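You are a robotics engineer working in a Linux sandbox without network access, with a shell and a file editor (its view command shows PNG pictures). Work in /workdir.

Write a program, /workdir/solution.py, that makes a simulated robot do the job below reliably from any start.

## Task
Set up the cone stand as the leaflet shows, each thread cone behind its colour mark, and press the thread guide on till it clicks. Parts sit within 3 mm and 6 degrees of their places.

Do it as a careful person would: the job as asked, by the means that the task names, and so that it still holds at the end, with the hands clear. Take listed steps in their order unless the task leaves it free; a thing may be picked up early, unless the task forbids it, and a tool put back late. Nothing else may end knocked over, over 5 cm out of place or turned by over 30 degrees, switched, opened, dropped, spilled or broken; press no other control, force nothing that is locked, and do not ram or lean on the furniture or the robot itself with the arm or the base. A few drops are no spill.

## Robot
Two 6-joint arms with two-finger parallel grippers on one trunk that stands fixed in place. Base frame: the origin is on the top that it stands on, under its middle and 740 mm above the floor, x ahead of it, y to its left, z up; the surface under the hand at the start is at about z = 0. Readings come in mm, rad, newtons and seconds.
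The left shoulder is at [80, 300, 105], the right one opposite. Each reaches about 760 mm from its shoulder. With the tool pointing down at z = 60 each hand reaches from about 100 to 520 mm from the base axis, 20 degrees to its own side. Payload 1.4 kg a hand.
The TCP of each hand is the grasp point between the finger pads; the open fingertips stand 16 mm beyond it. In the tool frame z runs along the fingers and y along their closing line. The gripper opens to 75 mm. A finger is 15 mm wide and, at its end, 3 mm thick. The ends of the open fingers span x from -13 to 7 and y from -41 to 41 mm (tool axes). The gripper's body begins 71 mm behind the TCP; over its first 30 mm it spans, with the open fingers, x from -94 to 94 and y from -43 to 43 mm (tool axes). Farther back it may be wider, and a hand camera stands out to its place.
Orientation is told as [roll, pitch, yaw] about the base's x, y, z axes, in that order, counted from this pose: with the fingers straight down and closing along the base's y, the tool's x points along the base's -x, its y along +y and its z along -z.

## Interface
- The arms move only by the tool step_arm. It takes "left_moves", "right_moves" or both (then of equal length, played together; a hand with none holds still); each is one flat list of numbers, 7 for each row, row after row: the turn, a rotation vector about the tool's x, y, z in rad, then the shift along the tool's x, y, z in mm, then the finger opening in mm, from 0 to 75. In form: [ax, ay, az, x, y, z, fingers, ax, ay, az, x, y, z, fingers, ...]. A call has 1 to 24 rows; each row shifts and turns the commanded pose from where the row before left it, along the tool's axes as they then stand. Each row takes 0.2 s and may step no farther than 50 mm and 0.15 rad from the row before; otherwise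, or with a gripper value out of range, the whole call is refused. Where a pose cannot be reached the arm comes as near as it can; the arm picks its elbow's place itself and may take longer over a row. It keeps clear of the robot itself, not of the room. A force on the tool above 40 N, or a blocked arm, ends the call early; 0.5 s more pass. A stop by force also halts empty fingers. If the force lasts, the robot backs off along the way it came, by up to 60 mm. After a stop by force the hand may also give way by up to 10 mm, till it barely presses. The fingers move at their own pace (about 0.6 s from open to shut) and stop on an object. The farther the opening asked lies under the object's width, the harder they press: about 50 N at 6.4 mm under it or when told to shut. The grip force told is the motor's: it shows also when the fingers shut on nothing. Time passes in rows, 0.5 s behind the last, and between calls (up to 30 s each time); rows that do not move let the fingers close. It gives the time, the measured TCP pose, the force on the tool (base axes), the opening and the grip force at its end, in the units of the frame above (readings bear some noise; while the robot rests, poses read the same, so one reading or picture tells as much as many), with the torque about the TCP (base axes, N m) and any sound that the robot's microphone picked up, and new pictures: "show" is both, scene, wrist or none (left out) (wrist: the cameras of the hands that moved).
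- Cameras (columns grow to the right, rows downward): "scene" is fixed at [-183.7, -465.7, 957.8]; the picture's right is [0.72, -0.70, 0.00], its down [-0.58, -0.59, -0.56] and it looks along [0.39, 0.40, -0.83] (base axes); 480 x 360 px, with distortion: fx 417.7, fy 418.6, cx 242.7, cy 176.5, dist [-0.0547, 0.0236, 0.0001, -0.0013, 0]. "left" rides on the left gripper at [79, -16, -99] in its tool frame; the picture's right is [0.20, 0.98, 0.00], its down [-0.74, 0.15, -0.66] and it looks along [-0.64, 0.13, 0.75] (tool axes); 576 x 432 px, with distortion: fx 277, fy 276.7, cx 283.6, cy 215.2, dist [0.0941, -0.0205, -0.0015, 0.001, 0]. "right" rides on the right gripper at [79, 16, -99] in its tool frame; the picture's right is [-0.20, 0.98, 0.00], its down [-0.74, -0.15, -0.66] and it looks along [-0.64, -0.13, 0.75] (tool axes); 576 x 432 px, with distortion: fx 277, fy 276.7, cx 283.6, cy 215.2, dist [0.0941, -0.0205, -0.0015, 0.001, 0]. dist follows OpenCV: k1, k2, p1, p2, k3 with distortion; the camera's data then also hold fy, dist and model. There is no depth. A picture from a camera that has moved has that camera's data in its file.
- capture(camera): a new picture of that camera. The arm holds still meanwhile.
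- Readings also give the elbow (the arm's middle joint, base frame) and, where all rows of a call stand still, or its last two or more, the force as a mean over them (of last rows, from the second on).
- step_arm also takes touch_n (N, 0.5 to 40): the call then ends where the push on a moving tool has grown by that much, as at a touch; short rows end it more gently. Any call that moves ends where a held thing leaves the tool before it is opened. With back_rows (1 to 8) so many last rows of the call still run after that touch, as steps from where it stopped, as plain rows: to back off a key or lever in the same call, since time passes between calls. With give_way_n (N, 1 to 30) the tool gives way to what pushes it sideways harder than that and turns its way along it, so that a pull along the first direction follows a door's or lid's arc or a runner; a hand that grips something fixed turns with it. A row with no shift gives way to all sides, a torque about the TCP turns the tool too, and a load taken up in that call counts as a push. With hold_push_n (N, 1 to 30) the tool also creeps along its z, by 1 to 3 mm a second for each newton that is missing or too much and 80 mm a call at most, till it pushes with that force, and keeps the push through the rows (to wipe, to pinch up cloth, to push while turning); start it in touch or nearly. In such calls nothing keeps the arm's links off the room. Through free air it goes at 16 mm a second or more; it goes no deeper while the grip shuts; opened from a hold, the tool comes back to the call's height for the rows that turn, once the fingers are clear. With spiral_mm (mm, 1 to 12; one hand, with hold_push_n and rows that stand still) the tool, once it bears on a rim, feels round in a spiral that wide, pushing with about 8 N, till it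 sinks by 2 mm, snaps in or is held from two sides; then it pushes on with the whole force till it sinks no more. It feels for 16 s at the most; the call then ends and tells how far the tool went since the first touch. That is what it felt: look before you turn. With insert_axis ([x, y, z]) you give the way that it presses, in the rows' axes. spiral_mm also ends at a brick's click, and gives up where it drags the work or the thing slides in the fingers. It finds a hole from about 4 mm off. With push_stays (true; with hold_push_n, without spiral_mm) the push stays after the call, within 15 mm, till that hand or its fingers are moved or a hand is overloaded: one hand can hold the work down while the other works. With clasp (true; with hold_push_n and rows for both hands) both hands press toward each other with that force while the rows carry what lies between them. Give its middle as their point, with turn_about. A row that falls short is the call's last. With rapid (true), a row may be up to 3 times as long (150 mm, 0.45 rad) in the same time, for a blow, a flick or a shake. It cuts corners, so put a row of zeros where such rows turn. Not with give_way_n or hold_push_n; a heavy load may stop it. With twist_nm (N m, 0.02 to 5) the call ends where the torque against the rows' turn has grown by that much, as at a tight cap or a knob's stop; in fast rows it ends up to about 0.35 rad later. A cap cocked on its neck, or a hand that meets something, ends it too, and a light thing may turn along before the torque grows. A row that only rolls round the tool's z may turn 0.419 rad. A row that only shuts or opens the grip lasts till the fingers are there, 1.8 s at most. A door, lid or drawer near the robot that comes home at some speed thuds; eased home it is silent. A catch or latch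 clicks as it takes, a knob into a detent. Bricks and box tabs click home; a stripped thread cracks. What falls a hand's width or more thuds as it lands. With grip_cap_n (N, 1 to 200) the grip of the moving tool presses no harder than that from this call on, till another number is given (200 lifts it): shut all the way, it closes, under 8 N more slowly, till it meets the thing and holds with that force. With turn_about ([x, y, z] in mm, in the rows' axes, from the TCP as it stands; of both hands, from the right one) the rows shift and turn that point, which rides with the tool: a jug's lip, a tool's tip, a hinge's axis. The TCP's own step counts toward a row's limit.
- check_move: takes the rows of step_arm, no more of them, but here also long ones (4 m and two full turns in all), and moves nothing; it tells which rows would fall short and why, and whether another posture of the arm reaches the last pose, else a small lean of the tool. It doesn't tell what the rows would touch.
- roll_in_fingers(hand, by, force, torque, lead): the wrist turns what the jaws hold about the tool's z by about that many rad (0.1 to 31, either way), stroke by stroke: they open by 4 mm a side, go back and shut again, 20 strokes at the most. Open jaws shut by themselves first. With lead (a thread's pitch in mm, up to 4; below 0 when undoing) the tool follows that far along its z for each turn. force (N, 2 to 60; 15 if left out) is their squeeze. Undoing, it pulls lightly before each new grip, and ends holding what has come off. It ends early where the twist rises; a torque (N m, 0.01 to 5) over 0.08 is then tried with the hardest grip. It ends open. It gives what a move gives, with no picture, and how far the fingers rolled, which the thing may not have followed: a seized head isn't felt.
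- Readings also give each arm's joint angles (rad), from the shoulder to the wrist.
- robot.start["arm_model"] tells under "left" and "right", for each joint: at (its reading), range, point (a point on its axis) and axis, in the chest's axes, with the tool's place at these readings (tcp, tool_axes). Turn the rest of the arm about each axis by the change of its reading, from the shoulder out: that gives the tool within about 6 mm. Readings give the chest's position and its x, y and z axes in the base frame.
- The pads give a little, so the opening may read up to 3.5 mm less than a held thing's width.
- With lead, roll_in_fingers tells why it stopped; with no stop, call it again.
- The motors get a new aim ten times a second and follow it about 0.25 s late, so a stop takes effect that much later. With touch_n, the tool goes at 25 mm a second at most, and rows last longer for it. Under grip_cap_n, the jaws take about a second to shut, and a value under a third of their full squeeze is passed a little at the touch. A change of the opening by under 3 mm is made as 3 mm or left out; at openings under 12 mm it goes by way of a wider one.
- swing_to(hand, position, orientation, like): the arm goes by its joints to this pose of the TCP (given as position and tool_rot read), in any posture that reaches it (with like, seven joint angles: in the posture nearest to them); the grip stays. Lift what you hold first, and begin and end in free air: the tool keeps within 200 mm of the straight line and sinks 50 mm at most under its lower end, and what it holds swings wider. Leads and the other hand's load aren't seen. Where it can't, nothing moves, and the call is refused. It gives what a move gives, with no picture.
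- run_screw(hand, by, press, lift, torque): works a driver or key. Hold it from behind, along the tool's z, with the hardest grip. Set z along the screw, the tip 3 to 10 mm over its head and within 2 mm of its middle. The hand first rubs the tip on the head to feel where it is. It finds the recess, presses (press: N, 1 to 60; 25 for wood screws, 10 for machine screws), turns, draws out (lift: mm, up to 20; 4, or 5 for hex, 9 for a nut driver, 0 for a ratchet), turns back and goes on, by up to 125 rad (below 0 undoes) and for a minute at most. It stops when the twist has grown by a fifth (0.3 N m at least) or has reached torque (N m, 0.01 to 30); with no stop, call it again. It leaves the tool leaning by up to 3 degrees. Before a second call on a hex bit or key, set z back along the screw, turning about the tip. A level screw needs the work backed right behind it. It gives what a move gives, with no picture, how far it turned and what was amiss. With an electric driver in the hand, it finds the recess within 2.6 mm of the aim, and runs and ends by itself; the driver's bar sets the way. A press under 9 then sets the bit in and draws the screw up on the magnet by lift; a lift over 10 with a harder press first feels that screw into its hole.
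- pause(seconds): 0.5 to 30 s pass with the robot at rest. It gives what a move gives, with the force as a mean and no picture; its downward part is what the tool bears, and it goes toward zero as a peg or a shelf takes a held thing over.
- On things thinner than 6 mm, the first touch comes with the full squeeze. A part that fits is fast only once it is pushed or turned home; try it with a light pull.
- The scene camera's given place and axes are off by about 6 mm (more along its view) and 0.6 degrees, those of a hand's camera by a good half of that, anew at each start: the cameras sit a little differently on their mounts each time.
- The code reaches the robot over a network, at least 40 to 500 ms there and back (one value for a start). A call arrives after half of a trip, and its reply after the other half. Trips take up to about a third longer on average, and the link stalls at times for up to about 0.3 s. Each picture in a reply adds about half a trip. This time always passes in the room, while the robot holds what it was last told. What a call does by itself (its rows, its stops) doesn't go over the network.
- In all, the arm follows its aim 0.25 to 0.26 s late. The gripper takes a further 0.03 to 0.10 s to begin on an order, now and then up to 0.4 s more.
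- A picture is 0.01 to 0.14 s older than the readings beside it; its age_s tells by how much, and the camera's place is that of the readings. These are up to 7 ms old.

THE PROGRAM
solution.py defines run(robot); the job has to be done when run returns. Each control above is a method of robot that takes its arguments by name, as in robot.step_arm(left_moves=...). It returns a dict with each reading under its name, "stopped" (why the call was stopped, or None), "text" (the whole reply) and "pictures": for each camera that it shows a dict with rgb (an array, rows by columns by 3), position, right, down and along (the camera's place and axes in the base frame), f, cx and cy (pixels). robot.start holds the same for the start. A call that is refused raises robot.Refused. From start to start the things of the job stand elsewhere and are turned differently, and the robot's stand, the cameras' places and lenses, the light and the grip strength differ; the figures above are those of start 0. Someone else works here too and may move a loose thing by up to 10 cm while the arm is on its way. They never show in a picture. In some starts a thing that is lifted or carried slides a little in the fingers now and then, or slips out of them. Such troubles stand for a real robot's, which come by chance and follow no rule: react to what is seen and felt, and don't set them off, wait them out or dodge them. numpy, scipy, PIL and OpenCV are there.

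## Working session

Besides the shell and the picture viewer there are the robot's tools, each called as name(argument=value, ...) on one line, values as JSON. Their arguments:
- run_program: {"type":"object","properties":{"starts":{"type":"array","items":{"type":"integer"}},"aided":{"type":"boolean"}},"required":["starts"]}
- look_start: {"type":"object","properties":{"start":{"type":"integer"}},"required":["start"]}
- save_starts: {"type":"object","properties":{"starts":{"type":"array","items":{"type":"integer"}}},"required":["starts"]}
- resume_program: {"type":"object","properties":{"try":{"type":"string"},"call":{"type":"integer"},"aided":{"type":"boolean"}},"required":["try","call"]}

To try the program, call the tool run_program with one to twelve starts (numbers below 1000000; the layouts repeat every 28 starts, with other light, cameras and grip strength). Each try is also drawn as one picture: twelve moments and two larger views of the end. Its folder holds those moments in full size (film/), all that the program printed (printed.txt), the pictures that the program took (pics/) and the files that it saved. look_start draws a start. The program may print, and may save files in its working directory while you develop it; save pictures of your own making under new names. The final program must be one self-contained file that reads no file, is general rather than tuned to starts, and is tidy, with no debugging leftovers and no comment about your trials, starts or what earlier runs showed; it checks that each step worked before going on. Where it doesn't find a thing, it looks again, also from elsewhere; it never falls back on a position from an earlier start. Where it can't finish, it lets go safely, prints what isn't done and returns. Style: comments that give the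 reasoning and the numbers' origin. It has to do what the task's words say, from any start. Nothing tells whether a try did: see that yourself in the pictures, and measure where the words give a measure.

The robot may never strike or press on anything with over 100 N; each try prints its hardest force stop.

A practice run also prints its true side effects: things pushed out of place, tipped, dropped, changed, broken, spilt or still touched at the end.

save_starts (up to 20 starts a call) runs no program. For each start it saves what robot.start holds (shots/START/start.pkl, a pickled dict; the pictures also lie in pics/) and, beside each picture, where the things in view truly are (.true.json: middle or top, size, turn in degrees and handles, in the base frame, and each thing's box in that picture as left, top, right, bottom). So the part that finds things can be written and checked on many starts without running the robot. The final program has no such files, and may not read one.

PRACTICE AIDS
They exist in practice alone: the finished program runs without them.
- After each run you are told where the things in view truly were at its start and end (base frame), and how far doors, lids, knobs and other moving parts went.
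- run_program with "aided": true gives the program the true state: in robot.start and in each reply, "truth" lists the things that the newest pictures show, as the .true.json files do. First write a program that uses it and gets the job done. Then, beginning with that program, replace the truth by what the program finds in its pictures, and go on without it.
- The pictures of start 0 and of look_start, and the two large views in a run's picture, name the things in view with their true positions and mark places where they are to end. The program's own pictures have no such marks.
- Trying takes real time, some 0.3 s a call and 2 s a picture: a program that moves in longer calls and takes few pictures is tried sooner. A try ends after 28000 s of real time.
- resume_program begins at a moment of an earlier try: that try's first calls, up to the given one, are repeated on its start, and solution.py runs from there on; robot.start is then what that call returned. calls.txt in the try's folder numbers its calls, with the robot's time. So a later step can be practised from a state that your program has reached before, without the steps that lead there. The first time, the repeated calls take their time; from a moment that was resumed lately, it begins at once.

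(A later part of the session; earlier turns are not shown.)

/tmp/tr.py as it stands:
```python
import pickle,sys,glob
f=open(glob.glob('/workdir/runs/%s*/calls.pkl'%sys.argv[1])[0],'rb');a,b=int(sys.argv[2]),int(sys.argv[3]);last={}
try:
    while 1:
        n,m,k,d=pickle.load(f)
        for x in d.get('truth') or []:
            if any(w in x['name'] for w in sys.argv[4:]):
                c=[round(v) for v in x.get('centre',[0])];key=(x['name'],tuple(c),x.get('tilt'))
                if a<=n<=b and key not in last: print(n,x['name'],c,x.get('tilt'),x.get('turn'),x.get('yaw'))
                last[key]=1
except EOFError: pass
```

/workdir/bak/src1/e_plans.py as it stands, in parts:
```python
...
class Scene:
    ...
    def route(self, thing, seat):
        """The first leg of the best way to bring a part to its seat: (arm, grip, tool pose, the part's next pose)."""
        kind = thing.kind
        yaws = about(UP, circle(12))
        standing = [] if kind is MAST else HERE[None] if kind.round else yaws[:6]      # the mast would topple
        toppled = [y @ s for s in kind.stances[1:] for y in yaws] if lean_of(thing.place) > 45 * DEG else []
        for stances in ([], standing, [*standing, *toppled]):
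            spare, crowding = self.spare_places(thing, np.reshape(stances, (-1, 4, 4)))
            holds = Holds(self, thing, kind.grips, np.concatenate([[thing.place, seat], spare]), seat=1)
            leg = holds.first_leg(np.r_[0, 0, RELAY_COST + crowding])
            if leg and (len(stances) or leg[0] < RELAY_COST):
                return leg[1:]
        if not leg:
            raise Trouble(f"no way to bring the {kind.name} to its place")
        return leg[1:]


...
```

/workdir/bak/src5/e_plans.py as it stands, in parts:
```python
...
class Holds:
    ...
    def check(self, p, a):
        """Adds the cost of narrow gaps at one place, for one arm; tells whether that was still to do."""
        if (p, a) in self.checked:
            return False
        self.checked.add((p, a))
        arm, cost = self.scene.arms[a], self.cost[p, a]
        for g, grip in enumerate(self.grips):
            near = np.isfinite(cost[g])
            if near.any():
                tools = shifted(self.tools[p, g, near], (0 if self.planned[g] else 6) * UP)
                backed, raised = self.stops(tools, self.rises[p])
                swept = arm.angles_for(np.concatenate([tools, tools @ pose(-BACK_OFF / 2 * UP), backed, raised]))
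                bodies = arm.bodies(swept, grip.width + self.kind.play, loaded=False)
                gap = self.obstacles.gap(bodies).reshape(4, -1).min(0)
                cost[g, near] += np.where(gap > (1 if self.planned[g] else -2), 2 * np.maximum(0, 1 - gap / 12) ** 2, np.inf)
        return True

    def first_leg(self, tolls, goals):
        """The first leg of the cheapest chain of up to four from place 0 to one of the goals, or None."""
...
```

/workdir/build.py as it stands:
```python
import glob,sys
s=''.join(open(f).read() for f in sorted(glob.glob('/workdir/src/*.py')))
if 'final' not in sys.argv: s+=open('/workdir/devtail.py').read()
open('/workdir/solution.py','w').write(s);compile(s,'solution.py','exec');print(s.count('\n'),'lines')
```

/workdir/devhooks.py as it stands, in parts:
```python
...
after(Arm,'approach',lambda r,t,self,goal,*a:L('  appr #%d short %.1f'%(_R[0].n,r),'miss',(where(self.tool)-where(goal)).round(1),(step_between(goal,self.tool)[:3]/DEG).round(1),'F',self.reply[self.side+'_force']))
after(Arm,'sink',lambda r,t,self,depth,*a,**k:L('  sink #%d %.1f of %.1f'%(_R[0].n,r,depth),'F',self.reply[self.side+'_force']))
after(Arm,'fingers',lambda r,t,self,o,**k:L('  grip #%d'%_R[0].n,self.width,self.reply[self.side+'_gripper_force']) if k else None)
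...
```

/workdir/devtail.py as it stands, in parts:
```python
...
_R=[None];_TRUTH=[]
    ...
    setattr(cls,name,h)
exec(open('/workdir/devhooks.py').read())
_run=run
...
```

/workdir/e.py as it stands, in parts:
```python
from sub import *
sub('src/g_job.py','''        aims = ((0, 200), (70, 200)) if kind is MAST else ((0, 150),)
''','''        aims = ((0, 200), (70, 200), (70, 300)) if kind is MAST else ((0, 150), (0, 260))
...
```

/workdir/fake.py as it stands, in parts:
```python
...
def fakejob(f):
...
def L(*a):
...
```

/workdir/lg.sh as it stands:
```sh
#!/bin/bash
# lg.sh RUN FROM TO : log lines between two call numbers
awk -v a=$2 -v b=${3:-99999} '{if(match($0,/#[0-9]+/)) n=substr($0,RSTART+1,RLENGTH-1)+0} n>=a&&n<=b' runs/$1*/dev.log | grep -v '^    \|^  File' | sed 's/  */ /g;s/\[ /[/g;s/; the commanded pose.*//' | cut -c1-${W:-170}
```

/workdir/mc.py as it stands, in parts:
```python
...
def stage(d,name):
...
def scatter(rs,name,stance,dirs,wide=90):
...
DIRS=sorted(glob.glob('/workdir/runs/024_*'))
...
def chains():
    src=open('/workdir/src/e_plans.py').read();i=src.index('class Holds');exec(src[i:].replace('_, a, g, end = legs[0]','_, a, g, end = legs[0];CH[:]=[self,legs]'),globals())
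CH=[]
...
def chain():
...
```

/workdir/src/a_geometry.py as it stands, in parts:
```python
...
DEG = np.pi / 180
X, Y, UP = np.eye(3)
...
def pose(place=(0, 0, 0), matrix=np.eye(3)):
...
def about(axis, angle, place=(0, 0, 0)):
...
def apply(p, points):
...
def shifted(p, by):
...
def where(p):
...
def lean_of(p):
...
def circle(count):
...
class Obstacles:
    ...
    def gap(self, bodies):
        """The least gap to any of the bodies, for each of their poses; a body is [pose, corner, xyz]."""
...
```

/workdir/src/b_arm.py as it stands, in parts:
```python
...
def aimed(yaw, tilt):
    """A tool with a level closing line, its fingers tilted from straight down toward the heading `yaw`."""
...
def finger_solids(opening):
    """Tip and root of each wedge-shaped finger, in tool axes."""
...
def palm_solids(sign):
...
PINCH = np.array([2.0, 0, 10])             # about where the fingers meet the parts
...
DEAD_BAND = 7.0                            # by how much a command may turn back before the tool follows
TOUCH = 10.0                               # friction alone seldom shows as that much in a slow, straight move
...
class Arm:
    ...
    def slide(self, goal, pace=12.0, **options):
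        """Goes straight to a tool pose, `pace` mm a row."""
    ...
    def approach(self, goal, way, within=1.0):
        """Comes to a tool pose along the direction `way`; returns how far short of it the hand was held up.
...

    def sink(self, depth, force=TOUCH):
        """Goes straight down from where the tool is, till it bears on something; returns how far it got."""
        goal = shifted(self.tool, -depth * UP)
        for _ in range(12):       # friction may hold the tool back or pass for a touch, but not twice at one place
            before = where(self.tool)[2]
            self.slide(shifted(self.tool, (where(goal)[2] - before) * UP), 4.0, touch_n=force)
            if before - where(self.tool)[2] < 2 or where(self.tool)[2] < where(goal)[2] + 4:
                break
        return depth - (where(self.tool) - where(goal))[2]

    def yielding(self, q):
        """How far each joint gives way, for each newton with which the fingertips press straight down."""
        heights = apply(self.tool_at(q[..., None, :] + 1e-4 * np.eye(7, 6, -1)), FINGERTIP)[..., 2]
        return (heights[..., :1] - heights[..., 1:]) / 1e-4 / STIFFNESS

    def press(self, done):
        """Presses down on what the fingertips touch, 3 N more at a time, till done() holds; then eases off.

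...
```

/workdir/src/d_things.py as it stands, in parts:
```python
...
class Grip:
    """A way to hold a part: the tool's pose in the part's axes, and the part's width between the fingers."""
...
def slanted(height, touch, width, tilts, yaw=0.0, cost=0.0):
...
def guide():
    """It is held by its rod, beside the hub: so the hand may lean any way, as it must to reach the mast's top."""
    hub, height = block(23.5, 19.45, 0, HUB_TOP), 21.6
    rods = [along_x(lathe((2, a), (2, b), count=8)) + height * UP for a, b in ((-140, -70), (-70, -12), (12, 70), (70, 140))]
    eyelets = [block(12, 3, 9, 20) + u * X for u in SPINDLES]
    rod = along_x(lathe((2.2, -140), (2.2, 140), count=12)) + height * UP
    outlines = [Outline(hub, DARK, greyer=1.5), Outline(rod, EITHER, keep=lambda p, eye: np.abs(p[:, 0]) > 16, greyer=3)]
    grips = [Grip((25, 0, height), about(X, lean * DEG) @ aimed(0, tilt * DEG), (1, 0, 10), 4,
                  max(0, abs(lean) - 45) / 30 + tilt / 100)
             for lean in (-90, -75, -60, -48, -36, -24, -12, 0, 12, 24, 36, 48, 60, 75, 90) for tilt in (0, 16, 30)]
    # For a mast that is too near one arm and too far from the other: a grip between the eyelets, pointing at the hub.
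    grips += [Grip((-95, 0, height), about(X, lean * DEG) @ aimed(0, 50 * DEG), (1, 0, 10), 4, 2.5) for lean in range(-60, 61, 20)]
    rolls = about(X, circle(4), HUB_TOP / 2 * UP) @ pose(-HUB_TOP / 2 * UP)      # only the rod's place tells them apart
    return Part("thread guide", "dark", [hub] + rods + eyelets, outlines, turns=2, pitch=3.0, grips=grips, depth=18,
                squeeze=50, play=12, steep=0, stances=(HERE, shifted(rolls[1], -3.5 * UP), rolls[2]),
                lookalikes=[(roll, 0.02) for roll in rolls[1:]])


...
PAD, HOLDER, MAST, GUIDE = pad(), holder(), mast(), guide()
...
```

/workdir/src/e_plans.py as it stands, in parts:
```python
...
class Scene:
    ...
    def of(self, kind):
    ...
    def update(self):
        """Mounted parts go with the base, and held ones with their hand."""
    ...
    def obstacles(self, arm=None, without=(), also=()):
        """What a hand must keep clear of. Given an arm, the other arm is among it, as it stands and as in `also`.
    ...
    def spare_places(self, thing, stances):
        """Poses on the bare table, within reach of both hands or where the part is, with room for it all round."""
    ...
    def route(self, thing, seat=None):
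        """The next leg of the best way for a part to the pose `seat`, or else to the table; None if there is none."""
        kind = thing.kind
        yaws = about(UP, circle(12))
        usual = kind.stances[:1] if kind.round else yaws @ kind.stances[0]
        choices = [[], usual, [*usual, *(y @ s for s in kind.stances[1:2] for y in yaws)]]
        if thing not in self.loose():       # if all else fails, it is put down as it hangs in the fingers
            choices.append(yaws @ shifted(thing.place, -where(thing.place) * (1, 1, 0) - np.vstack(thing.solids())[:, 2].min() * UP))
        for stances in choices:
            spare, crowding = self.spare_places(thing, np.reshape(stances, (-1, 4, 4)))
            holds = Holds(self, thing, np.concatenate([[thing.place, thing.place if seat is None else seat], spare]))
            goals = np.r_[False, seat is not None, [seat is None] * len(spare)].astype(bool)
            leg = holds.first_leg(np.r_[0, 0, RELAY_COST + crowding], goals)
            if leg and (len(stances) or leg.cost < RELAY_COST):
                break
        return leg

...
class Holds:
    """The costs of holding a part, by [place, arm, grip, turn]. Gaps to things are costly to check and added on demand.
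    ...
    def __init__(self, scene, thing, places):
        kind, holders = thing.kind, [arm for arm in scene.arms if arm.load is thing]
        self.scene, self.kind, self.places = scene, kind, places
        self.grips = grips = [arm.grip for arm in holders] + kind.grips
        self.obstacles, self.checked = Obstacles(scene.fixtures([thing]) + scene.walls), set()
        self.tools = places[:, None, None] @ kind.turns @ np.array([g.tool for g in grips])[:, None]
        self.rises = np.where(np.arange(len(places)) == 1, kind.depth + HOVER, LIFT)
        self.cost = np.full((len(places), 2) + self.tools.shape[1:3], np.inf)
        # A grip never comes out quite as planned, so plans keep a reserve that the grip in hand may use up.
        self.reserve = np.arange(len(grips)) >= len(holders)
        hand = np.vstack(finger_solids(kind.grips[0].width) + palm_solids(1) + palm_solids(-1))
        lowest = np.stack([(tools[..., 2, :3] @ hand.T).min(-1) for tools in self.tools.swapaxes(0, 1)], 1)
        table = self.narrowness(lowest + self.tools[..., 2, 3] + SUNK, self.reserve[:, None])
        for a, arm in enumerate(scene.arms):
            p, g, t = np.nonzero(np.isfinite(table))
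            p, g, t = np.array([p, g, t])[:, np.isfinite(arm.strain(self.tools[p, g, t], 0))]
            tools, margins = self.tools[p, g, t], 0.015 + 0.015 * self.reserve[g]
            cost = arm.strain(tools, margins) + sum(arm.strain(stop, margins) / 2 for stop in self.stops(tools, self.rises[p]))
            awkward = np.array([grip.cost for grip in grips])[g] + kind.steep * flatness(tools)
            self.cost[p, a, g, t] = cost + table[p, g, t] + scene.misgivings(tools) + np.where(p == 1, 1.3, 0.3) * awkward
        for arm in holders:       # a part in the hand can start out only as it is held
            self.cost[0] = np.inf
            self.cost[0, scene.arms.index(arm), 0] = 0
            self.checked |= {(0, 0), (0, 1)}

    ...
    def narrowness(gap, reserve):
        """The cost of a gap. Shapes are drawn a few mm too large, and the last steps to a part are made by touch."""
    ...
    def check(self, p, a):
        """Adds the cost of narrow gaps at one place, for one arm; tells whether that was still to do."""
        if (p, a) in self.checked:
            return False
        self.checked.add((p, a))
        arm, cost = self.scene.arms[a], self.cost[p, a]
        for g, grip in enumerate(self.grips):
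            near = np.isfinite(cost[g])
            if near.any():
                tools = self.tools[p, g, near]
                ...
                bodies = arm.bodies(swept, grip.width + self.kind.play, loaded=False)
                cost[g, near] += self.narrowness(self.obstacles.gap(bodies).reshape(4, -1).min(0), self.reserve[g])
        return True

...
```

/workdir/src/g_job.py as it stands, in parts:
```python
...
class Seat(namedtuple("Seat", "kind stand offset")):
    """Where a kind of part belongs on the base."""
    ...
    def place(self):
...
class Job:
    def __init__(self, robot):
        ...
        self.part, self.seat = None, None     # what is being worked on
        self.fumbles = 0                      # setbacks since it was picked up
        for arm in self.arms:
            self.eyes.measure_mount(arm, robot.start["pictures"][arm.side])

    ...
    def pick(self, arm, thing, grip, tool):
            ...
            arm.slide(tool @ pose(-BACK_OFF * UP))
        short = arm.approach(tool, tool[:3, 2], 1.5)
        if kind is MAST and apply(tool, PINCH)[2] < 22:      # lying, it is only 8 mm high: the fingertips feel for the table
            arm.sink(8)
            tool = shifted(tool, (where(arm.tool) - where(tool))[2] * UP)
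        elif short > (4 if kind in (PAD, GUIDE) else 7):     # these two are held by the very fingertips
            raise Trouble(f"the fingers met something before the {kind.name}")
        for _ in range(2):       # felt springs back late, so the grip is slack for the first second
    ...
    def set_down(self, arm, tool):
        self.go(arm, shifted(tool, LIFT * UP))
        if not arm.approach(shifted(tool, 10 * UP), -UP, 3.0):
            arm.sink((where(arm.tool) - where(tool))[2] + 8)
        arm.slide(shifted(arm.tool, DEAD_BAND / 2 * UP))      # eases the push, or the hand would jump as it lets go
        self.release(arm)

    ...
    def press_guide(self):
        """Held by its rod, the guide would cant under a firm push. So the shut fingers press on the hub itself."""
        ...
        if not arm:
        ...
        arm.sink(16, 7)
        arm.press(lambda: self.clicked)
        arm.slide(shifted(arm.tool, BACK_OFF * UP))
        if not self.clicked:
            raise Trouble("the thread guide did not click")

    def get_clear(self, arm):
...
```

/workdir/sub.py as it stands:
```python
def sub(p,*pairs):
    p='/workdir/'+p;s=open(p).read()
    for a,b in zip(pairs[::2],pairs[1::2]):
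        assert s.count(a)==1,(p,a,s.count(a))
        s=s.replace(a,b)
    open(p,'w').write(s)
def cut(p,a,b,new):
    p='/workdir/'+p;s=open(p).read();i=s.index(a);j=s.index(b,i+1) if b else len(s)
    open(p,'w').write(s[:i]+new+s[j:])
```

```bash
cd /workdir && export OMP_NUM_THREADS=1 && cat > /tmp/e4.py <<'EOF'
exec(open('/workdir/sub.py').read())
cut('src/b_arm.py','    def sink(self','    def yielding','''    def sink(self, depth, force=TOUCH):
        """Goes straight down from where the tool is, till it bears on something.

        Returns how far the command has then gone ahead of the tool, which a flat hand's soft wrist may let grow to
        centimetres. A stop at a touch takes that back by itself.
        """
        goal, ahead = where(self.tool)[2] - depth, 0.0
        for _ in range(12):       # friction may hold the tool back or pass for a touch, but not twice at one place
            before = where(self.tool)[2]
            stopped = self.slide(shifted(self.tool, (goal - before) * UP), 4.0, touch_n=force)
            rest = where(self.tool)[2] - goal
            ahead = 0.0 if stopped else ahead + rest
            if before - where(self.tool)[2] < 2 or rest < 4:
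                break
        return ahead

''')
sub('src/g_job.py',
'''        if not arm.approach(shifted(tool, 10 * UP), -UP, 3.0):
            arm.sink((where(arm.tool) - where(tool))[2] + 8)
        arm.slide(shifted(arm.tool, DEAD_BAND / 2 * UP))      # eases the push, or the hand would jump as it lets go
''','''        held_up = arm.approach(shifted(tool, 10 * UP), -UP, 3.0)
        ahead = DEAD_BAND if held_up else arm.sink((where(arm.tool) - where(tool))[2] + 8)
        arm.slide(shifted(arm.tool, max(ahead - 2, DEAD_BAND / 2) * UP))      # eases the push, or the hand would drop as it lets go
''',
'''        self.fumbles = 0                      # setbacks since it was picked up
''','''        self.fumbles = 0                      # setbacks since it was picked up
        self.presses = 0                      # on the thread guide
''',
'''        arm.press(lambda: self.clicked)
''','''        self.presses += 1
        arm.press(lambda: self.clicked)
''',
'''        if not self.clicked:
            self.press_guide()
''','''        if not self.clicked and self.presses < 4:       # what has not clicked by then would have to be forced
            self.press_guide()
''')
sub('src/e_plans.py',
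'''                cost[g, near] += self.narrowness(self.obstacles.gap(bodies).reshape(4, -1).min(0), self.reserve[g])
''','''                gap = self.obstacles.gap(bodies).reshape(4, -1).min(0)
                cost[g, near] += self.narrowness(gap, self.reserve[g])
                if p > 1:       # a place on the table is not looked at first, so the arm's own error needs room as well
                    cost[g, near] += np.maximum(0, 10 - gap)
''')
sub('devhooks.py',"L('  sink #%d %.1f of %.1f'%(_R[0].n,r,depth)","L('  sink #%d ahead %.1f of %.1f'%(_R[0].n,r,depth)")
EOF
python3 /tmp/e4.py && python3 build.py && (timeout 500 python3 mc.py route cone 1 30 8 > /tmp/m1.txt 2>&1 &) ; timeout 500 python3 mc.py route guide 2 20 10; timeout 200 python3 mc.py route guide 1 12 10; cat /tmp/m1.txt
```

```text
2141 lines
guide 1 no route 0 of 12 costs [ 3.  4.  6. 17.] 1.5s eachTraceback (most recent call last):
  File "/workdir/mc.py", line 37, in <module>
    L(name,stance,'no route',len(bad),'of',n,'costs',np.percentile(costs,(25,50,75,95)).round(),'%.1fs each'%((time.time()-t0)/n))
                                                     ~~~~~~~~~~~~~^^^^^^^^^^^^^^^^^^^^^
    return _quantile_unchecked(
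        a, q, axis, out, overwrite_input, method, keepdims, weights)
    return _ureduce(a,
                    func=_quantile_ureduce_func,
    ...<5 lines>...
                    overwrite_input=overwrite_input,
                    method=method)
    r = func(a, **kwargs)
    result = _quantile(arr,
                       quantiles=q,
    ...<2 lines>...
                       out=out,
                       weights=wgt)
    slices_having_nans = np.isnan(arr[-1, ...])
                                  ~~~^^^^^^^^^
IndexError: index -1 is out of bounds for axis 0 with size 0
```

```bash
cd /workdir && export OMP_NUM_THREADS=1 && cat /tmp/m1.txt; cat > /tmp/e5.py <<'EOF'
exec(open('/workdir/sub.py').read())
sub('src/d_things.py',
'''    grips = [Grip((25, 0, height), about(X, lean * DEG) @ aimed(0, tilt * DEG), (1, 0, 10), 4,
                  max(0, abs(lean) - 45) / 30 + tilt / 100)
             for lean in (-90, -75, -60, -48, -36, -24, -12, 0, 12, 24, 36, 48, 60, 75, 90) for tilt in (0, 16, 30)]
''','''    leans = np.array([12, 24, 36, 48, 60, 75, 90, 120, 135, 150])       # the last ones are for a guide that lies upside down
    grips = [Grip((25, 0, height), about(X, lean * DEG) @ aimed(0, tilt * DEG), (1, 0, 10), 4,
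                  max(0, abs(lean) - 45) / 30 + tilt / 100) for lean in (*-leans, 0, *leans) for tilt in (0, 16, 30)]
''')
EOF
python3 /tmp/e5.py; timeout 500 python3 mc.py route guide 2 20 10; timeout 100 python3 mc.py chain guide 2 4 | cut -c1-330; cat /tmp/m1.txt
```

```text
cone 1 no route 0 of 30 costs [ 8. 10. 11. 16.] 2.1s each
guide 2 no route 11 of 20 costs [21. 26. 36. 54.] 3.4s each
    22/629 [ 376. -121.] ax-164 reach 15 clear 0 near 3 pad tray
    6/640 [314. -54.] ax-177 reach 16 clear 0 near 8 pad tray
    7/527 [   5. -225.] ax-107 reach 0 clear 0 near 45 base
    15/542 [ 180. -178.] ax-176 reach 10 clear 0 near 10 base
    7/527 [ 178. -355.] ax167 reach 5 clear 0 near 13 base
    10/519 [ 131. -116.] ax174 reach 13 clear 1 near 45 base
    6/714 [341. -58.] ax-20 reach 18 clear 0 near 2 base
    7/527 [ 353. -210.] ax-6 reach 12 clear 0 near 16 base
    4/741 [153. -73.] ax-8 reach 18 clear 0 near 45 base
    10/519 [ 380. -330.] ax129 reach 11 clear 2 near 10 cone tray
[ 376. -121.] ax-164 None
[314. -54.] ax-177 None
[ 193. -129.] ax-19 L g-164@21 [t16 r30 17.5]->[t16 r-60 10.1] [440. 330.] l90 | L g16@22 [t16 r42 1.3]->[t16 r-48 0.4] [140.  60.] l0 | R g30@22 [t30 r-12 0.2]->[t30 r-12 0.6] [ 280. -168.] l0
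[ 331. -133.] ax172 R g-164@21 [t16 r-30 10.2]->[t16 r60 10.0] [ 440. -330.] l90 | R g16@22 [t16 r-15 1.3]->[t16 r-15 1.4] [ 350. -210.] l90 | R g-0@22 [t0 r-30 1.0]->[t-0 r60 0.6] [ 440. -300.] l0 | R g30@22 [t30 r0 0.1]->[t30 r-0 0.7] [176. -70.] l0
cone 1 no route 0 of 30 costs [ 8. 10. 11. 16.] 2.1s each
```

```bash
cd /workdir && export OMP_NUM_THREADS=1; cat > /tmp/e6.py <<'EOF'
exec(open('/workdir/sub.py').read())
sub('src/d_things.py',
'''    leans = np.array([12, 24, 36, 48, 60, 75, 90, 120, 135, 150])       # the last ones are for a guide that lies upside down
''','''    leans = np.array([12, 24, 36, 48, 60, 75, 90])
''',
'''    rolls = about(X, circle(4)''','''    # Upside down, its rod is too near the table. It is then taken by the hub's open end, to be laid on its side.
    grips += slanted(8, (1, 0, 11), 23.5, (-150, -135, -120, 120, 135, 150), np.pi / 2)
    rolls = about(X, circle(4)''')
EOF
python3 /tmp/e6.py; (timeout 300 python3 mc.py chain guide 2 6 | cut -c1-330 > /tmp/m1.txt &); timeout 500 python3 mc.py route guide 2 30 14; cat /tmp/m1.txt
```

```text
[ 376. -121.] ax-164 None
[314. -54.] ax-177 None
[ 193. -129.] ax-19 None
[ 331. -133.] ax172 None
[ 179. -178.] ax154 None
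[   5. -225.] ax-107 NoneTraceback (most recent call last):
  File "/workdir/mc.py", line 37, in <module>
    L(name,stance,'no route',len(bad),'of',n,'costs',np.percentile(costs,(25,50,75,95)).round(),'%.1fs each'%((time.time()-t0)/n))
                                                     ~~~~~~~~~~~~~^^^^^^^^^^^^^^^^^^^^^
    return _quantile_unchecked(
        a, q, axis, out, overwrite_input, method, keepdims, weights)
    return _ureduce(a,
                    func=_quantile_ureduce_func,
    ...<5 lines>...
                    overwrite_input=overwrite_input,
                    method=method)
    r = func(a, **kwargs)
    result = _quantile(arr,
                       quantiles=q,
    ...<2 lines>...
                       out=out,
                       weights=wgt)
    slices_having_nans = np.isnan(arr[-1, ...])
                                  ~~~^^^^^^^^^
IndexError: index -1 is out of bounds for axis 0 with size 0
```

```bash
cd /workdir && export OMP_NUM_THREADS=1; cat > /tmp/t2.py <<'EOF'
import sys;sys.argv=['x']
exec(open('mc.py').read());chains()
rs=np.random.default_rng(1);L(len(GUIDE.grips),[g.width for g in GUIDE.grips][-8:])
for k in range(4):
    f,job,t,seat=scatter(rs,'guide',2,DIRS);sc=job.scene
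    spare,_=sc.spare_places(t,about(UP,circle(12))@GUIDE.stances[1])
    h=Holds(sc,t,np.concatenate([[t.place,seat.place],spare]));n=sum(g.width>20 for g in h.grips)
    L(apply(t.place,t.kind.middle).round(),'place0',h.cost[0,:,-n:].min(2).round(1).tolist(),'spare',len(spare),np.isfinite(h.cost[2:,:,-n:]).sum((0,1,3)))
EOF
python3 /tmp/t2.py
```

```text
58 [4, 4, 23.5, 23.5, 23.5, 23.5, 23.5, 23.5]
[ 376. -121.   13.] place0 [[inf, 0.4, inf, inf, 8.8, 0.4], [0.0, 0.0, inf, inf, inf, inf]] spare 378 [  0   0 252 171  90   0]
[314. -54.  13.] place0 [[0.2, 0.3, inf, inf, 8.9, 0.6], [0.1, 0.2, inf, inf, inf, inf]] spare 119 [ 0  0 64 68 48  0]
[ 193. -129.   13.] place0 [[0.2, 0.6, inf, inf, 10.0, 1.1], [0.3, 1.6, inf, inf, inf, 0.1]] spare 247 [  0   0 167 140  53   0]
[ 331. -133.   13.] place0 [[0.1, 0.2, inf, inf, inf, inf], [0.1, 0.2, inf, inf, inf, inf]] spare 79 [ 0  0 23 45 43  0]
```

```bash
cd /workdir && export OMP_NUM_THREADS=1; cat > /tmp/e7.py <<'EOF'
exec(open('/workdir/sub.py').read())
sub('src/d_things.py',
'''    # Upside down, its rod is too near the table. It is then taken by the hub's open end, to be laid on its side.
    grips += slanted(8, (1, 0, 11), 23.5, (-150, -135, -120, 120, 135, 150), np.pi / 2)
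''','''    # Upside down, its rod is too near the table, so it is taken by the hub. The last tilt can lay it on its side.
    grips += slanted(8, (1, 0, 13), 23.5, (-150, 180, 160, 138), np.pi / 2)
''')
sub('src/e_plans.py','kind.stances[1:2]','kind.stances[1:]')
EOF
python3 /tmp/e7.py; (timeout 300 python3 mc.py chain guide 2 6 | cut -c1-330 > /tmp/m1.txt &); timeout 500 python3 mc.py route guide 2 30 14; cat /tmp/m1.txt
```

```text
guide 2 no route 12 of 30 costs [15. 20. 23. 38.] 4.1s each
    22/629 [ 376. -121.] ax-164 reach 4 clear 0 near 3 pad tray
    6/640 [314. -54.] ax-177 reach 5 clear 0 near 8 pad tray
    0/555 [ 331. -133.] ax172 reach 3 clear 0 near 10 cone tray
    7/527 [   5. -225.] ax-107 reach 0 clear 0 near 45 base
    7/527 [ 178. -355.] ax167 reach 1 clear 0 near 13 base
    6/714 [341. -58.] ax-20 reach 6 clear 0 near 2 base
    7/527 [ 353. -210.] ax-6 reach 2 clear 0 near 16 base
    6/689 [53. 13.] ax-6 reach 6 clear 0 near 45 base
    6/714 [ 159. -250.] ax175 reach 1 clear 0 near 20 base
    0/555 [ 49. -38.] ax-1 reach 6 clear 0 near 45 base
    11/582 [ 318. -191.] ax-6 reach 4 clear 0 near 0 base
    0/555 [238. -78.] ax-178 reach 10 clear 0 near 2 base
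[ 376. -121.] ax-164 None
[314. -54.] ax-177 None
[ 193. -129.] ax-19 L g-150@5 [t30 r-0 0.2]->[t30 r-0 0.4] [260. 330.] l180 | L g138@5 [t-42 r-0 0.6]->[t48 r-0 1.6] [170.  30.] l90 | R g-0@22 [t0 r-42 1.4]->[t-0 r48 0.3] [ 410. -330.] l0 | R g30@22 [t30 r-12 0.3]->[t30 r-12 0.6] [ 280. -168.] l0
[ 331. -133.] ax172 None
[ 179. -178.] ax154 L g-150@5 [t30 r0 0.1]->[t30 r0 0.3] [260. 300.] l180 | L g138@5 [t-42 r-0 0.7]->[t48 r-0 2.2] [260. 300.] l90 | R g30@22 [t30 r42 1.4]->[t30 r-48 0.8] [ 278. -192.] l0
[   5. -225.] ax-107 None
```

```bash
cd /workdir && export OMP_NUM_THREADS=1; cat > /tmp/e8.py <<'EOF'
exec(open('/workdir/sub.py').read())
sub('src/d_things.py',
'''    grips += slanted(8, (1, 0, 13), 23.5, (-150, 180, 160, 138), np.pi / 2)
''','''    grips += slanted(10, (1, 0, 11), 19.5, (-150, -170)) + slanted(8, (1, 0, 13), 23.5, (-150, -170, 138), np.pi / 2)
''')
EOF
python3 /tmp/e8.py; cat > /tmp/t3.py <<'EOF'
import sys;sys.argv=['x']
exec(open('mc.py').read());chains()
job=fakejob('runs/031_start199/snap/493.pkl');t=job.scene.of(GUIDE)[0];t0=time.time();leg=job.scene.route(t,job.scene.stand.place@pose(190*UP));L(leg and chain(),time.time()-t0)
EOF
(python3 /tmp/t3.py > /tmp/m1.txt 2>&1 &); timeout 500 python3 mc.py route guide 2 30 14; cat /tmp/m1.txt
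```

```text
guide 2 no route 6 of 30 costs [15. 18. 35. 45.] 5.6s each
    0/555 [ 331. -133.] ax172 reach 6 clear 4 near 10 cone tray
    7/527 [   5. -225.] ax-107 reach 0 clear 0 near 45 base
    6/689 [53. 13.] ax-6 reach 2 clear 0 near 45 base
    6/714 [ 159. -250.] ax175 reach 1 clear 0 near 20 base
    0/555 [ 49. -38.] ax-1 reach 2 clear 0 near 45 base
    0/555 [238. -78.] ax-178 reach 11 clear 0 near 2 base
R g-150@5 [t29 r-0 0.1]->[t30 r0 0.4] [ 410. -330.] l180 | R g138@5 [t-42 r-0 0.7]->[t48 r-0 1.6] [170.  90.] l90 | L g30@22 [t30 r-30 1.7]->[t30 r60 2.2] [ 275. -122.] l0 2.4910500049591064
```

```bash
cd /workdir && cat setexp.py; cat > /tmp/x1.py <<'EOF'
def os_():
    job.scene.update()
    return [] if job.scene.of(GUIDE) and job.scene.of(GUIDE)[0].seat is not None else [Seat(GUIDE,job.scene.stand,pose((0,0,190)))]
job.open_seats=os_
EOF
python3 setexp.py 031_start199 493 /tmp/x1.py; python3 build.py; cat devcfg.json; sed -n '492,496p' runs/031_start199/calls.txt | cut -c1-150
```

```text
import json,sys
d={"resume":[sys.argv[1],int(sys.argv[2])],"draw":1}
for a in sys.argv[3:]:
    if a.endswith('.py'): d['code']=open('/workdir/'+a).read()
    else: k,v=a.split('=');d[k]=int(v)
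json.dump(d,open('/workdir/devcfg.json','w'))
2143 lines
{"draw": 1, "most": 12, "secs": 3000, "drill": {"id": 1798402587, "plans": [{"drop": ["cone", "mast"]}, {"drop": ["cone", "guide"], "spindles": [1, 2]}, {"drop": ["holder", "mast"]}, {"drop": ["pad", "cone", "guide"]}, {"drop": ["cone", "mast"]}, {"drop": ["mast", "guide"]}]}}492 1161.6 s step_arm
493 1161.8 s capture
494 1166.2 s step_arm
495 1167.5 s step_arm
496 1173.0 s step_armTraceback (most recent call last):
  File "/workdir/setexp.py", line 4, in <module>
    if a.endswith('.py'): d['code']=open('/workdir/'+a).read()
                                    ~~~~^^^^^^^^^^^^^^^
FileNotFoundError: [Errno 2] No such file or directory: '/workdir//tmp/x1.py'
```

```bash
cd /workdir && cp /tmp/x1.py x1.py && python3 setexp.py 031_start199 493 x1.py; cat devcfg.json
```

```text
{"resume": ["031_start199", 493], "draw": 1, "code": "def os_():\n    job.scene.update()\n    return [] if job.scene.of(GUIDE) and job.scene.of(GUIDE)[0].seat is not None else [Seat(GUIDE,job.scene.stand,pose((0,0,190)))]\njob.open_seats=os_\n"}
```

resume_program(try="031_start199", call=493, aided=true)

```text
start 199: the program ran to its end; ended at 1595 s after 183 calls; force stops 1, the hardest at 40 N; side effects: none; picture: runs/032_start199/film.png
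truly, at the start (base frame, mm): cone stand base middle [285.0, -120.0, 42.0], turned -85.0 degrees; flat mast middle [412.0, 147.0, 106.0], turned -90.0 degrees; felt pad middle [261.0, 300.0, 19.0], turned -90.0 degrees; cone holder middle [334.0, 201.0, 29.0], turned 92.0 degrees; yellow thread cone middle [431.0, -419.0, 61.0], turned -102.0 degrees; felt pad middle [261.0, 224.0, 19.0], turned -90.0 degrees; cone holder middle [336.0, 148.0, 29.0], turned -90.0 degrees; green thread cone middle [316.0, -492.0, 61.0], turned -102.0 degrees; cone holder middle [441.0, 328.0, 29.0], turned 139.0 degrees; red thread cone middle [410.0, -512.0, 61.0], turned -102.0 degrees; felt pad middle [337.0, 300.0, 19.0], turned -90.0 degrees; cone holder middle [436.0, 187.0, 29.0], turned 169.0 degrees; blue thread cone middle [337.0, -398.0, 61.0], turned -102.0 degrees; thread guide middle [410.0, -69.0, 22.0], turned -88.0 degrees; thread cone board middle [373.0, -455.0, 12.0], turned -102.0 degrees; pad and holder board middle [337.0, 224.0, 17.0], turned -90.0 degrees
truly, at the end (base frame, mm): cone stand base middle [285.0, -120.0, 42.0], turned -85.0 degrees; flat mast middle [285.0, -120.0, 110.0], turned -85.0 degrees; felt pad middle [261.0, 300.0, 19.0], turned -90.0 degrees; yellow thread cone middle [431.0, -419.0, 61.0], turned -102.0 degrees; felt pad middle [290.0, -174.0, 16.0], turned -130.0 degrees; green thread cone middle [281.0, -66.0, 73.0], turned 14.0 degrees; cone holder middle [440.0, 328.0, 29.0], turned 139.0 degrees; red thread cone middle [292.0, -173.0, 73.0], turned -41.0 degrees; blue thread cone middle [337.0, -398.0, 61.0], turned -102.0 degrees; thread guide middle [285.0, -120.0, 204.0], turned 96.0 degrees; thread cone board middle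 [373.0, -455.0, 12.0], turned -102.0 degrees; folded teal t-shirt middle [306.0, 676.0, 30.0], turned -89.0 degrees; pad and holder board middle [337.0, 224.0, 17.0], turned -90.0 degrees
Done.
```

```bash
cd /workdir; W=170 ./lg.sh 032_start199 0 700; python3 /tmp/tr.py 032_start199 0 900 "thread guide" | awk '{printf "%s%s%s%s t%s y%s; ",$1,$4,$5,$6,$7,$9}'
```

```text
== #493 1162s thread guide [479. 9. 28.] -> [0. 0. 190.] right cost 13.8 tilt 29 RELAY [410. -324. 30.] 3.2s
 see #496 v1 guide d[-1.9 0.5 -1. ] 4.7deg s0.79 n149 at [477.6 9.2 26.9] 
 see #498 v1 guide d[-1.2 -0.5 0.2] 2.9deg s0.83 n158 at [476.4 8.7 27.1] 
 appr #502 short 0.0 miss [0.4 -0.2 -0.1] [0.2 0.1 -0.3] F [0.5, 1.1, 0.0]
 grip #503 23.2 52.8
 grip #504 23.2 52.6
 see #506 v1 guide d[-1. 0.7 -0.2] 4.7deg s0.68 n131 at [474. 7.3 58.7] 
 appr #511 short 0.0 miss [-1.1 -0. -1.9] [-0.1 -0.1 -0.2] F [0.3, -0.6, 0.2]
 sink #513 ahead 21.0 of 16.1 F [0.5, 1.6, 12.2]
 set down #516 [409. -327. 30.]
 see #517 v1 guide d[-0.9 4.1 -2.6] 1.9deg s0.77 n150 at [409.7 -328.4 28.5] 
== #517 1208s thread guide [410. -328. 29.] -> [0. 0. 190.] right cost 9.4 tilt 41 RELAY [170. 76. 19.] 2.3s
 see #521 v1 guide d[0. -1.4 2.2] 1.5deg s0.71 n118 at [409.8 -329.8 30.7] 
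 appr #525 short 0.0 miss [0.6 -1.5 -0.9] [-0.1 -0.2 -0.2] F [-2.5, -0.8, 1.9]
 grip #526 23.6 53.0
 grip #527 23.6 52.8
 see #529 v1 guide d[-0.7 -3.4 -0.7] 2.0deg s0.62 n108 at [410. -331.6 61. ] 
 appr #534 short 0.0 miss [-0. -0.1 -0.9] [-0.2 0.1 0.2] F [-1.4, -1.7, -0.7]
 sink #536 ahead 17.2 of 17.1 F [0.2, -2.4, 7.0]
 set down #539 [170. 76. 21.]
 see #540 v1 guide d[1.3 1.7 -0.8] 0.1deg s0.71 n120 at [171.6 83.6 10.5] 
== #540 1259s thread guide [172. 84. 10.] -> [0. 0. 190.] left cost 3.1 tilt 49 0.9s
 see #547 v1 guide d[-0.4 2.4 -3.7] 0.9deg s0.84 n86 at [171.2 86. 6.8] 
 #550 l 3r [201.5 110.5 25.5] F [-1.2, 1.3, 1.4] w 16.3 0.0 {'touch_n': 10.0} stopped in row 3 (left hand): the force on the tool passed its limit at 40 N (the readings a
 appr #551 short 4.0 miss [0.7 0.3 6.5] [0.8 -0.5 -0.3] F [0.4, 0.0, -0.1]
!! #551 Setback: the fingers met something before the thread guide
stock #574 6 views 1s missing []
== #574 1356s thread guide [171. 87. 11.] -> [0. 0. 190.] left cost 4.6 tilt 41 0.9s
 see #581 v1 guide d[-0.6 -0.1 -1. ] 3.3deg s0.89 n85 at [170.6 86.4 10.1] 
 appr #585 short 5.4 miss [-3.6 1.8 3.9] [0. 0.2 0.1] F [-0.6, -0.5, 0.2]
!! #585 Setback: the fingers met something before the thread guide
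stock #608 6 views 1s missing []
== #608 1454s thread guide [173. 85. 10.] -> [0. 0. 190.] left cost 6.0 tilt 48 1.2s
 see #615 v1 guide d[-2. 0.3 -2.7] 1.6deg s0.87 n89 at [171.2 85.8 7. ] 
 see #617 v1 guide d[0. 0.6 0.3] 0.4deg s0.83 n78 at [171.2 86.4 7.4] 
 appr #621 short 3.3 miss [0.8 -0.5 6.1] [0.7 -0.3 -0.1] F [0.6, -0.1, -0.2]
 grip #622 3.8 53.4
 grip #623 3.8 52.6
 see #625 v1 guide d[-1. 1.1 0.8] 1.3deg s0.92 n89 at [168.5 86.9 44.5] 
 watcher True 0.6s
 see #632 v2 base d[0.9 -0.6 1.1] 0.3deg s0.84 n176 | guide d[-0.5 0.7 0.3] 1.1deg s0.85 n120 rel [-2.3 -0.6 238.2] [0. 0.8] 
 appr #635 short 0.0 miss [0.9 0.1 -3.3] [-0.1 0.1 0. ] F [1.1, -5.0, 3.1]
 see #637 v2 base d[1.2 0.5 0.3] 0.2deg s0.84 n188 | guide d[0.1 -0.2 -0. ] 0.2deg s0.81 n120 rel [1.1 0.6 217.6] [0.1 -0.2] 
 appr #639 short 0.0 miss [0.1 0.3 -0.9] [-0.2 0.1 0. ] F [0.2, -4.0, 1.8]
 sink #640 ahead -0.0 of 16.1 F [-0.7, -1.4, -0.7]
 see #642 v2 base d[0.1 0.5 0. ] 0.3deg s0.86 n194 | guide d[-0.1 0. 0. ] 1.0deg s0.71 n104 rel [-0.1 -0.2 194.2] [-0.6 0. ] 
 sink #643 ahead 3.7 of 7.2 F [0.2, -3.4, 2.2]
 see #647 v2 base d[-1.6 -0.5 0.5] 0.3deg s0.86 n195 | guide d[-2.7 -0.3 1.4] 1.3deg s0.83 n146 rel [0. -0.1 190.9] [0.2 0.8] 
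 see #654 v1 guide d[0.1 -0.4 -0. ] 1.1deg s0.64 n101 at [274.8 -122. 192.6] 
 appr #659 short 0.0 miss [-0.1 -0.4 -0.7] [-0.1 -0.2 -0. ] F [0.8, 1.2, 1.4]
 sink #661 ahead 20.1 of 16.0 F [-0.8, -1.0, 6.9]
 #668 r 3r [284.3 -115.3 230.7] F [-2.6, 0.9, 24.0] w 0.0 37.5 heard: snap
 press #669 snap
!! #676 Done.
real 392 s cpu 25 s calls 676
493[490,12,14] t180 y-91.0; 503[490,13,14] t180 y-91.0; 505[489,11,45] t179 y-91.0; 507[433,-324,78] t169 y-176.0; 508[427,-327,50] t168 y-180.0; 509[420,-331,34] t168 y180.0; 510[422,-330,26] t168 y180.0; 511[421,-330,20] t169 y180.0; 512[423,-330,15] t169 y-180.0; 513[423,-331,15] t170 y-179.0; 514[423,-332,16] t169 y-179.0; 515[423,-328,14] t180 y179.0; 526[424,-329,14] t180 y179.0; 528[424,-329,45] t179 y179.0; 530[394,-74,388] t76 y131.0; 531[180,93,49] t92 y-180.0; 532[179,93,31] t92 y-180.0; 533[181,93,23] t92 y-180.0; 534[180,94,18] t92 y-180.0; 535[183,102,10] t90 y-180.0; 536[184,107,11] t88 y-180.0; 537[181,100,10] t90 y-180.0; 622[180,99,10] t89 y-180.0; 624[178,101,45] t88 y-180.0; 626[247,36,192] t55 y142.0; 627[286,-105,254] t5 y97.0; 628[285,-118,251] t1 y95.0; 633[286,-120,241] t1 y96.0; 634[286,-121,234] t0 y96.0; 635[286,-121,231] t1 y96.0; 638[286,-120,229] t1 y96.0; 639[286,-120,224] t1 y96.0; 640[286,-121,208] t1 y96.0; 643[287,-119,205] t0 y96.0; 644[285,-120,205] t0 y96.0; 660[290,-117,205] t2 y96.0; 661[291,-115,205] t2 y96.0; 662[291,-115,204] t3 y96.0; 663[291,-115,204] t2 y96.0; 665[290,-116,204] t2 y96.0; 666[291,-116,204] t2 y96.0; 668[291,-116,203] t2 y96.0; 669[291,-115,203] t2 y96.0; 670[285,-120,204] t0 y96.0; 
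```

```bash
cd /workdir && export OMP_NUM_THREADS=1; cat > /tmp/e9.py <<'EOF'
exec(open('/workdir/sub.py').read())
sub('src/e_plans.py',
'''        hand = np.vstack(finger_solids(kind.grips[0].width) + palm_solids(1) + palm_solids(-1))
        lowest = np.stack([(tools[..., 2, :3] @ hand.T).min(-1) for tools in self.tools.swapaxes(0, 1)], 1)
''','''        hands = [np.vstack(finger_solids(grip.width + kind.play) + palm_solids(1) + palm_solids(-1)) for grip in grips]
        lowest = np.stack([(self.tools[:, g, :, 2, :3] @ hand.T).min(-1) for g, hand in enumerate(hands)], 1)
''')
EOF
cat > /tmp/t4.py <<'EOF'
import sys;sys.argv=['x']
exec(open('mc.py').read());chains()
for d in sorted(glob.glob('runs/02[457]_*')):
    fs=stage(d,'guide')
    if not fs: continue
    job=fakejob(fs[0]);t=job.scene.of(GUIDE)
    if t and lean_of(t[0].place)>12*DEG: leg=job.scene.route(t[0],job.scene.stand.place@pose(190*UP));L(d[5:],'l%.0f'%(lean_of(t[0].place)/DEG),leg and chain())
EOF
python3 /tmp/t4.py; python3 /tmp/e9.py; echo; python3 /tmp/t4.py;  grep -h -A3 '^==.*thread guide' runs/02[457]_start{6,11,174,179}/dev.log 2>/dev/null | grep appr
```

```text
024_start11 l31 R g-0@22 [t2 r6 1.3]->[t-0 r36 0.2] [ 440. -330.] l0 | R g16@22 [t16 r-36 0.3]->[t16 r-36 0.3] [ 246. -166.] l0
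024_start6 l38 R g16@22 [t16 r-10 0.9]->[t16 r-48 0.6] [ 245. -162.] l0
027_start174 l88 R g-0@22 [t0 r-2 0.9]->[t-0 r0 0.9] [110.  60.] l90 | R g16@22 [t16 r30 1.4]->[t16 r-60 1.5] [ 245. -162.] l0
027_start179 l89 R g16@22 [t16 r1 10.5]->[t16 r0 1.5] [ 440. -330.] l90 | R g16@22 [t16 r42 1.3]->[t16 r-48 0.5] [ 246. -167.] l0

024_start11 l31 R g-0@22 [t2 r6 1.4]->[t-0 r36 0.2] [ 440. -330.] l0 | R g16@22 [t16 r-36 0.3]->[t16 r-36 0.3] [ 246. -166.] l0
024_start6 l38 R g16@22 [t16 r-10 1.0]->[t16 r-48 0.6] [ 245. -162.] l0
027_start174 l88 R g-0@22 [t0 r-2 0.9]->[t-0 r0 0.9] [110.  30.] l90 | R g16@22 [t16 r15 1.7]->[t16 r-75 2.6] [ 245. -162.] l0
027_start179 l89 R g16@22 [t16 r1 10.5]->[t16 r0 1.5] [ 440. -330.] l90 | R g16@22 [t16 r15 1.9]->[t16 r-75 2.1] [ 246. -167.] l0
  appr #606 short 0.0 miss [ 0.2 -0.7  0.8] [-0.2  0.2  0. ] F [0.2, 0.0, 0.9]
  appr #571 short 0.0 miss [-0.7  0.  -0.7] [ 0.1  0.2 -0.1] F [0.4, -0.2, 0.6]
  appr #592 short 0.0 miss [-0.9  0.3  1.1] [ 0.3  0.3 -0.1] F [-4.7, 0.8, 7.0]
  appr #548 short 0.0 miss [ 0.1 -0.2  0.9] [-0.1  0.   0. ] F [0.8, 0.4, 0.8]
  appr #571 short 0.0 miss [-0.5 -0.3  0.5] [0.  0.2 0.3] F [0.9, -1.0, 1.1]
  appr #540 short 0.0 miss [-0.9  0.3 -0.2] [ 0.  -0.1 -0.1] F [0.7, -0.3, 0.8]
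  appr #567 short 0.0 miss [ 2.  -0.7  2. ] [-0.5 -0.1  0.3] F [1.1, -0.8, 2.9]
```

```bash
cd /workdir && export OMP_NUM_THREADS=1; cat > /tmp/e10.py <<'EOF'
exec(open('/workdir/sub.py').read())
sub('src/e_plans.py','finger_solids(grip.width + kind.play) + palm_solids(1)','finger_solids(grip.width) + palm_solids(1)')
sub('src/g_job.py',
'''        short = arm.approach(tool, tool[:3, 2], 1.5)
        if kind is MAST and apply(tool, PINCH)[2] < 22:      # lying, it is only 8 mm high: the fingertips feel for the table
            arm.sink(8)
            tool = shifted(tool, (where(arm.tool) - where(tool))[2] * UP)
        elif short > (4 if kind in (PAD, GUIDE) else 7):     # these two are held by the very fingertips
''','''        short, height = arm.approach(tool, tool[:3, 2], 1.5), apply(tool, PINCH)[2]
        # Pads and the guide are held by the very fingertips; but beside a guide on its side, those may meet the table.
        delicate = kind is PAD or (kind is GUIDE and height > 14)
        if kind is MAST and height < 22:      # lying, it is only 8 mm high: the fingertips feel for the table
            arm.sink(8)
            tool = shifted(tool, (where(arm.tool) - where(tool))[2] * UP)
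        elif short > (4 if delicate else 7):
''')
EOF
python3 /tmp/e10.py; python3 /tmp/t4.py; echo '{"draw":1,"most":12,"secs":4800}' > devcfg.json; python3 build.py; rm -rf bak/src9; cp -r src bak/src9
```

```text
024_start11 l31 R g-0@22 [t2 r6 1.3]->[t-0 r36 0.2] [ 440. -330.] l0 | R g16@22 [t16 r-36 0.3]->[t16 r-36 0.3] [ 246. -166.] l0
024_start6 l38 R g16@22 [t16 r-10 0.9]->[t16 r-48 0.6] [ 245. -162.] l0
027_start174 l88 R g-0@22 [t0 r-2 0.9]->[t-0 r0 0.9] [110.  60.] l90 | R g16@22 [t16 r30 1.4]->[t16 r-60 1.5] [ 245. -162.] l0
027_start179 l89 R g16@22 [t16 r1 10.5]->[t16 r0 1.5] [ 440. -330.] l90 | R g16@22 [t16 r42 1.3]->[t16 r-48 0.5] [ 246. -167.] l0
2145 lines
```

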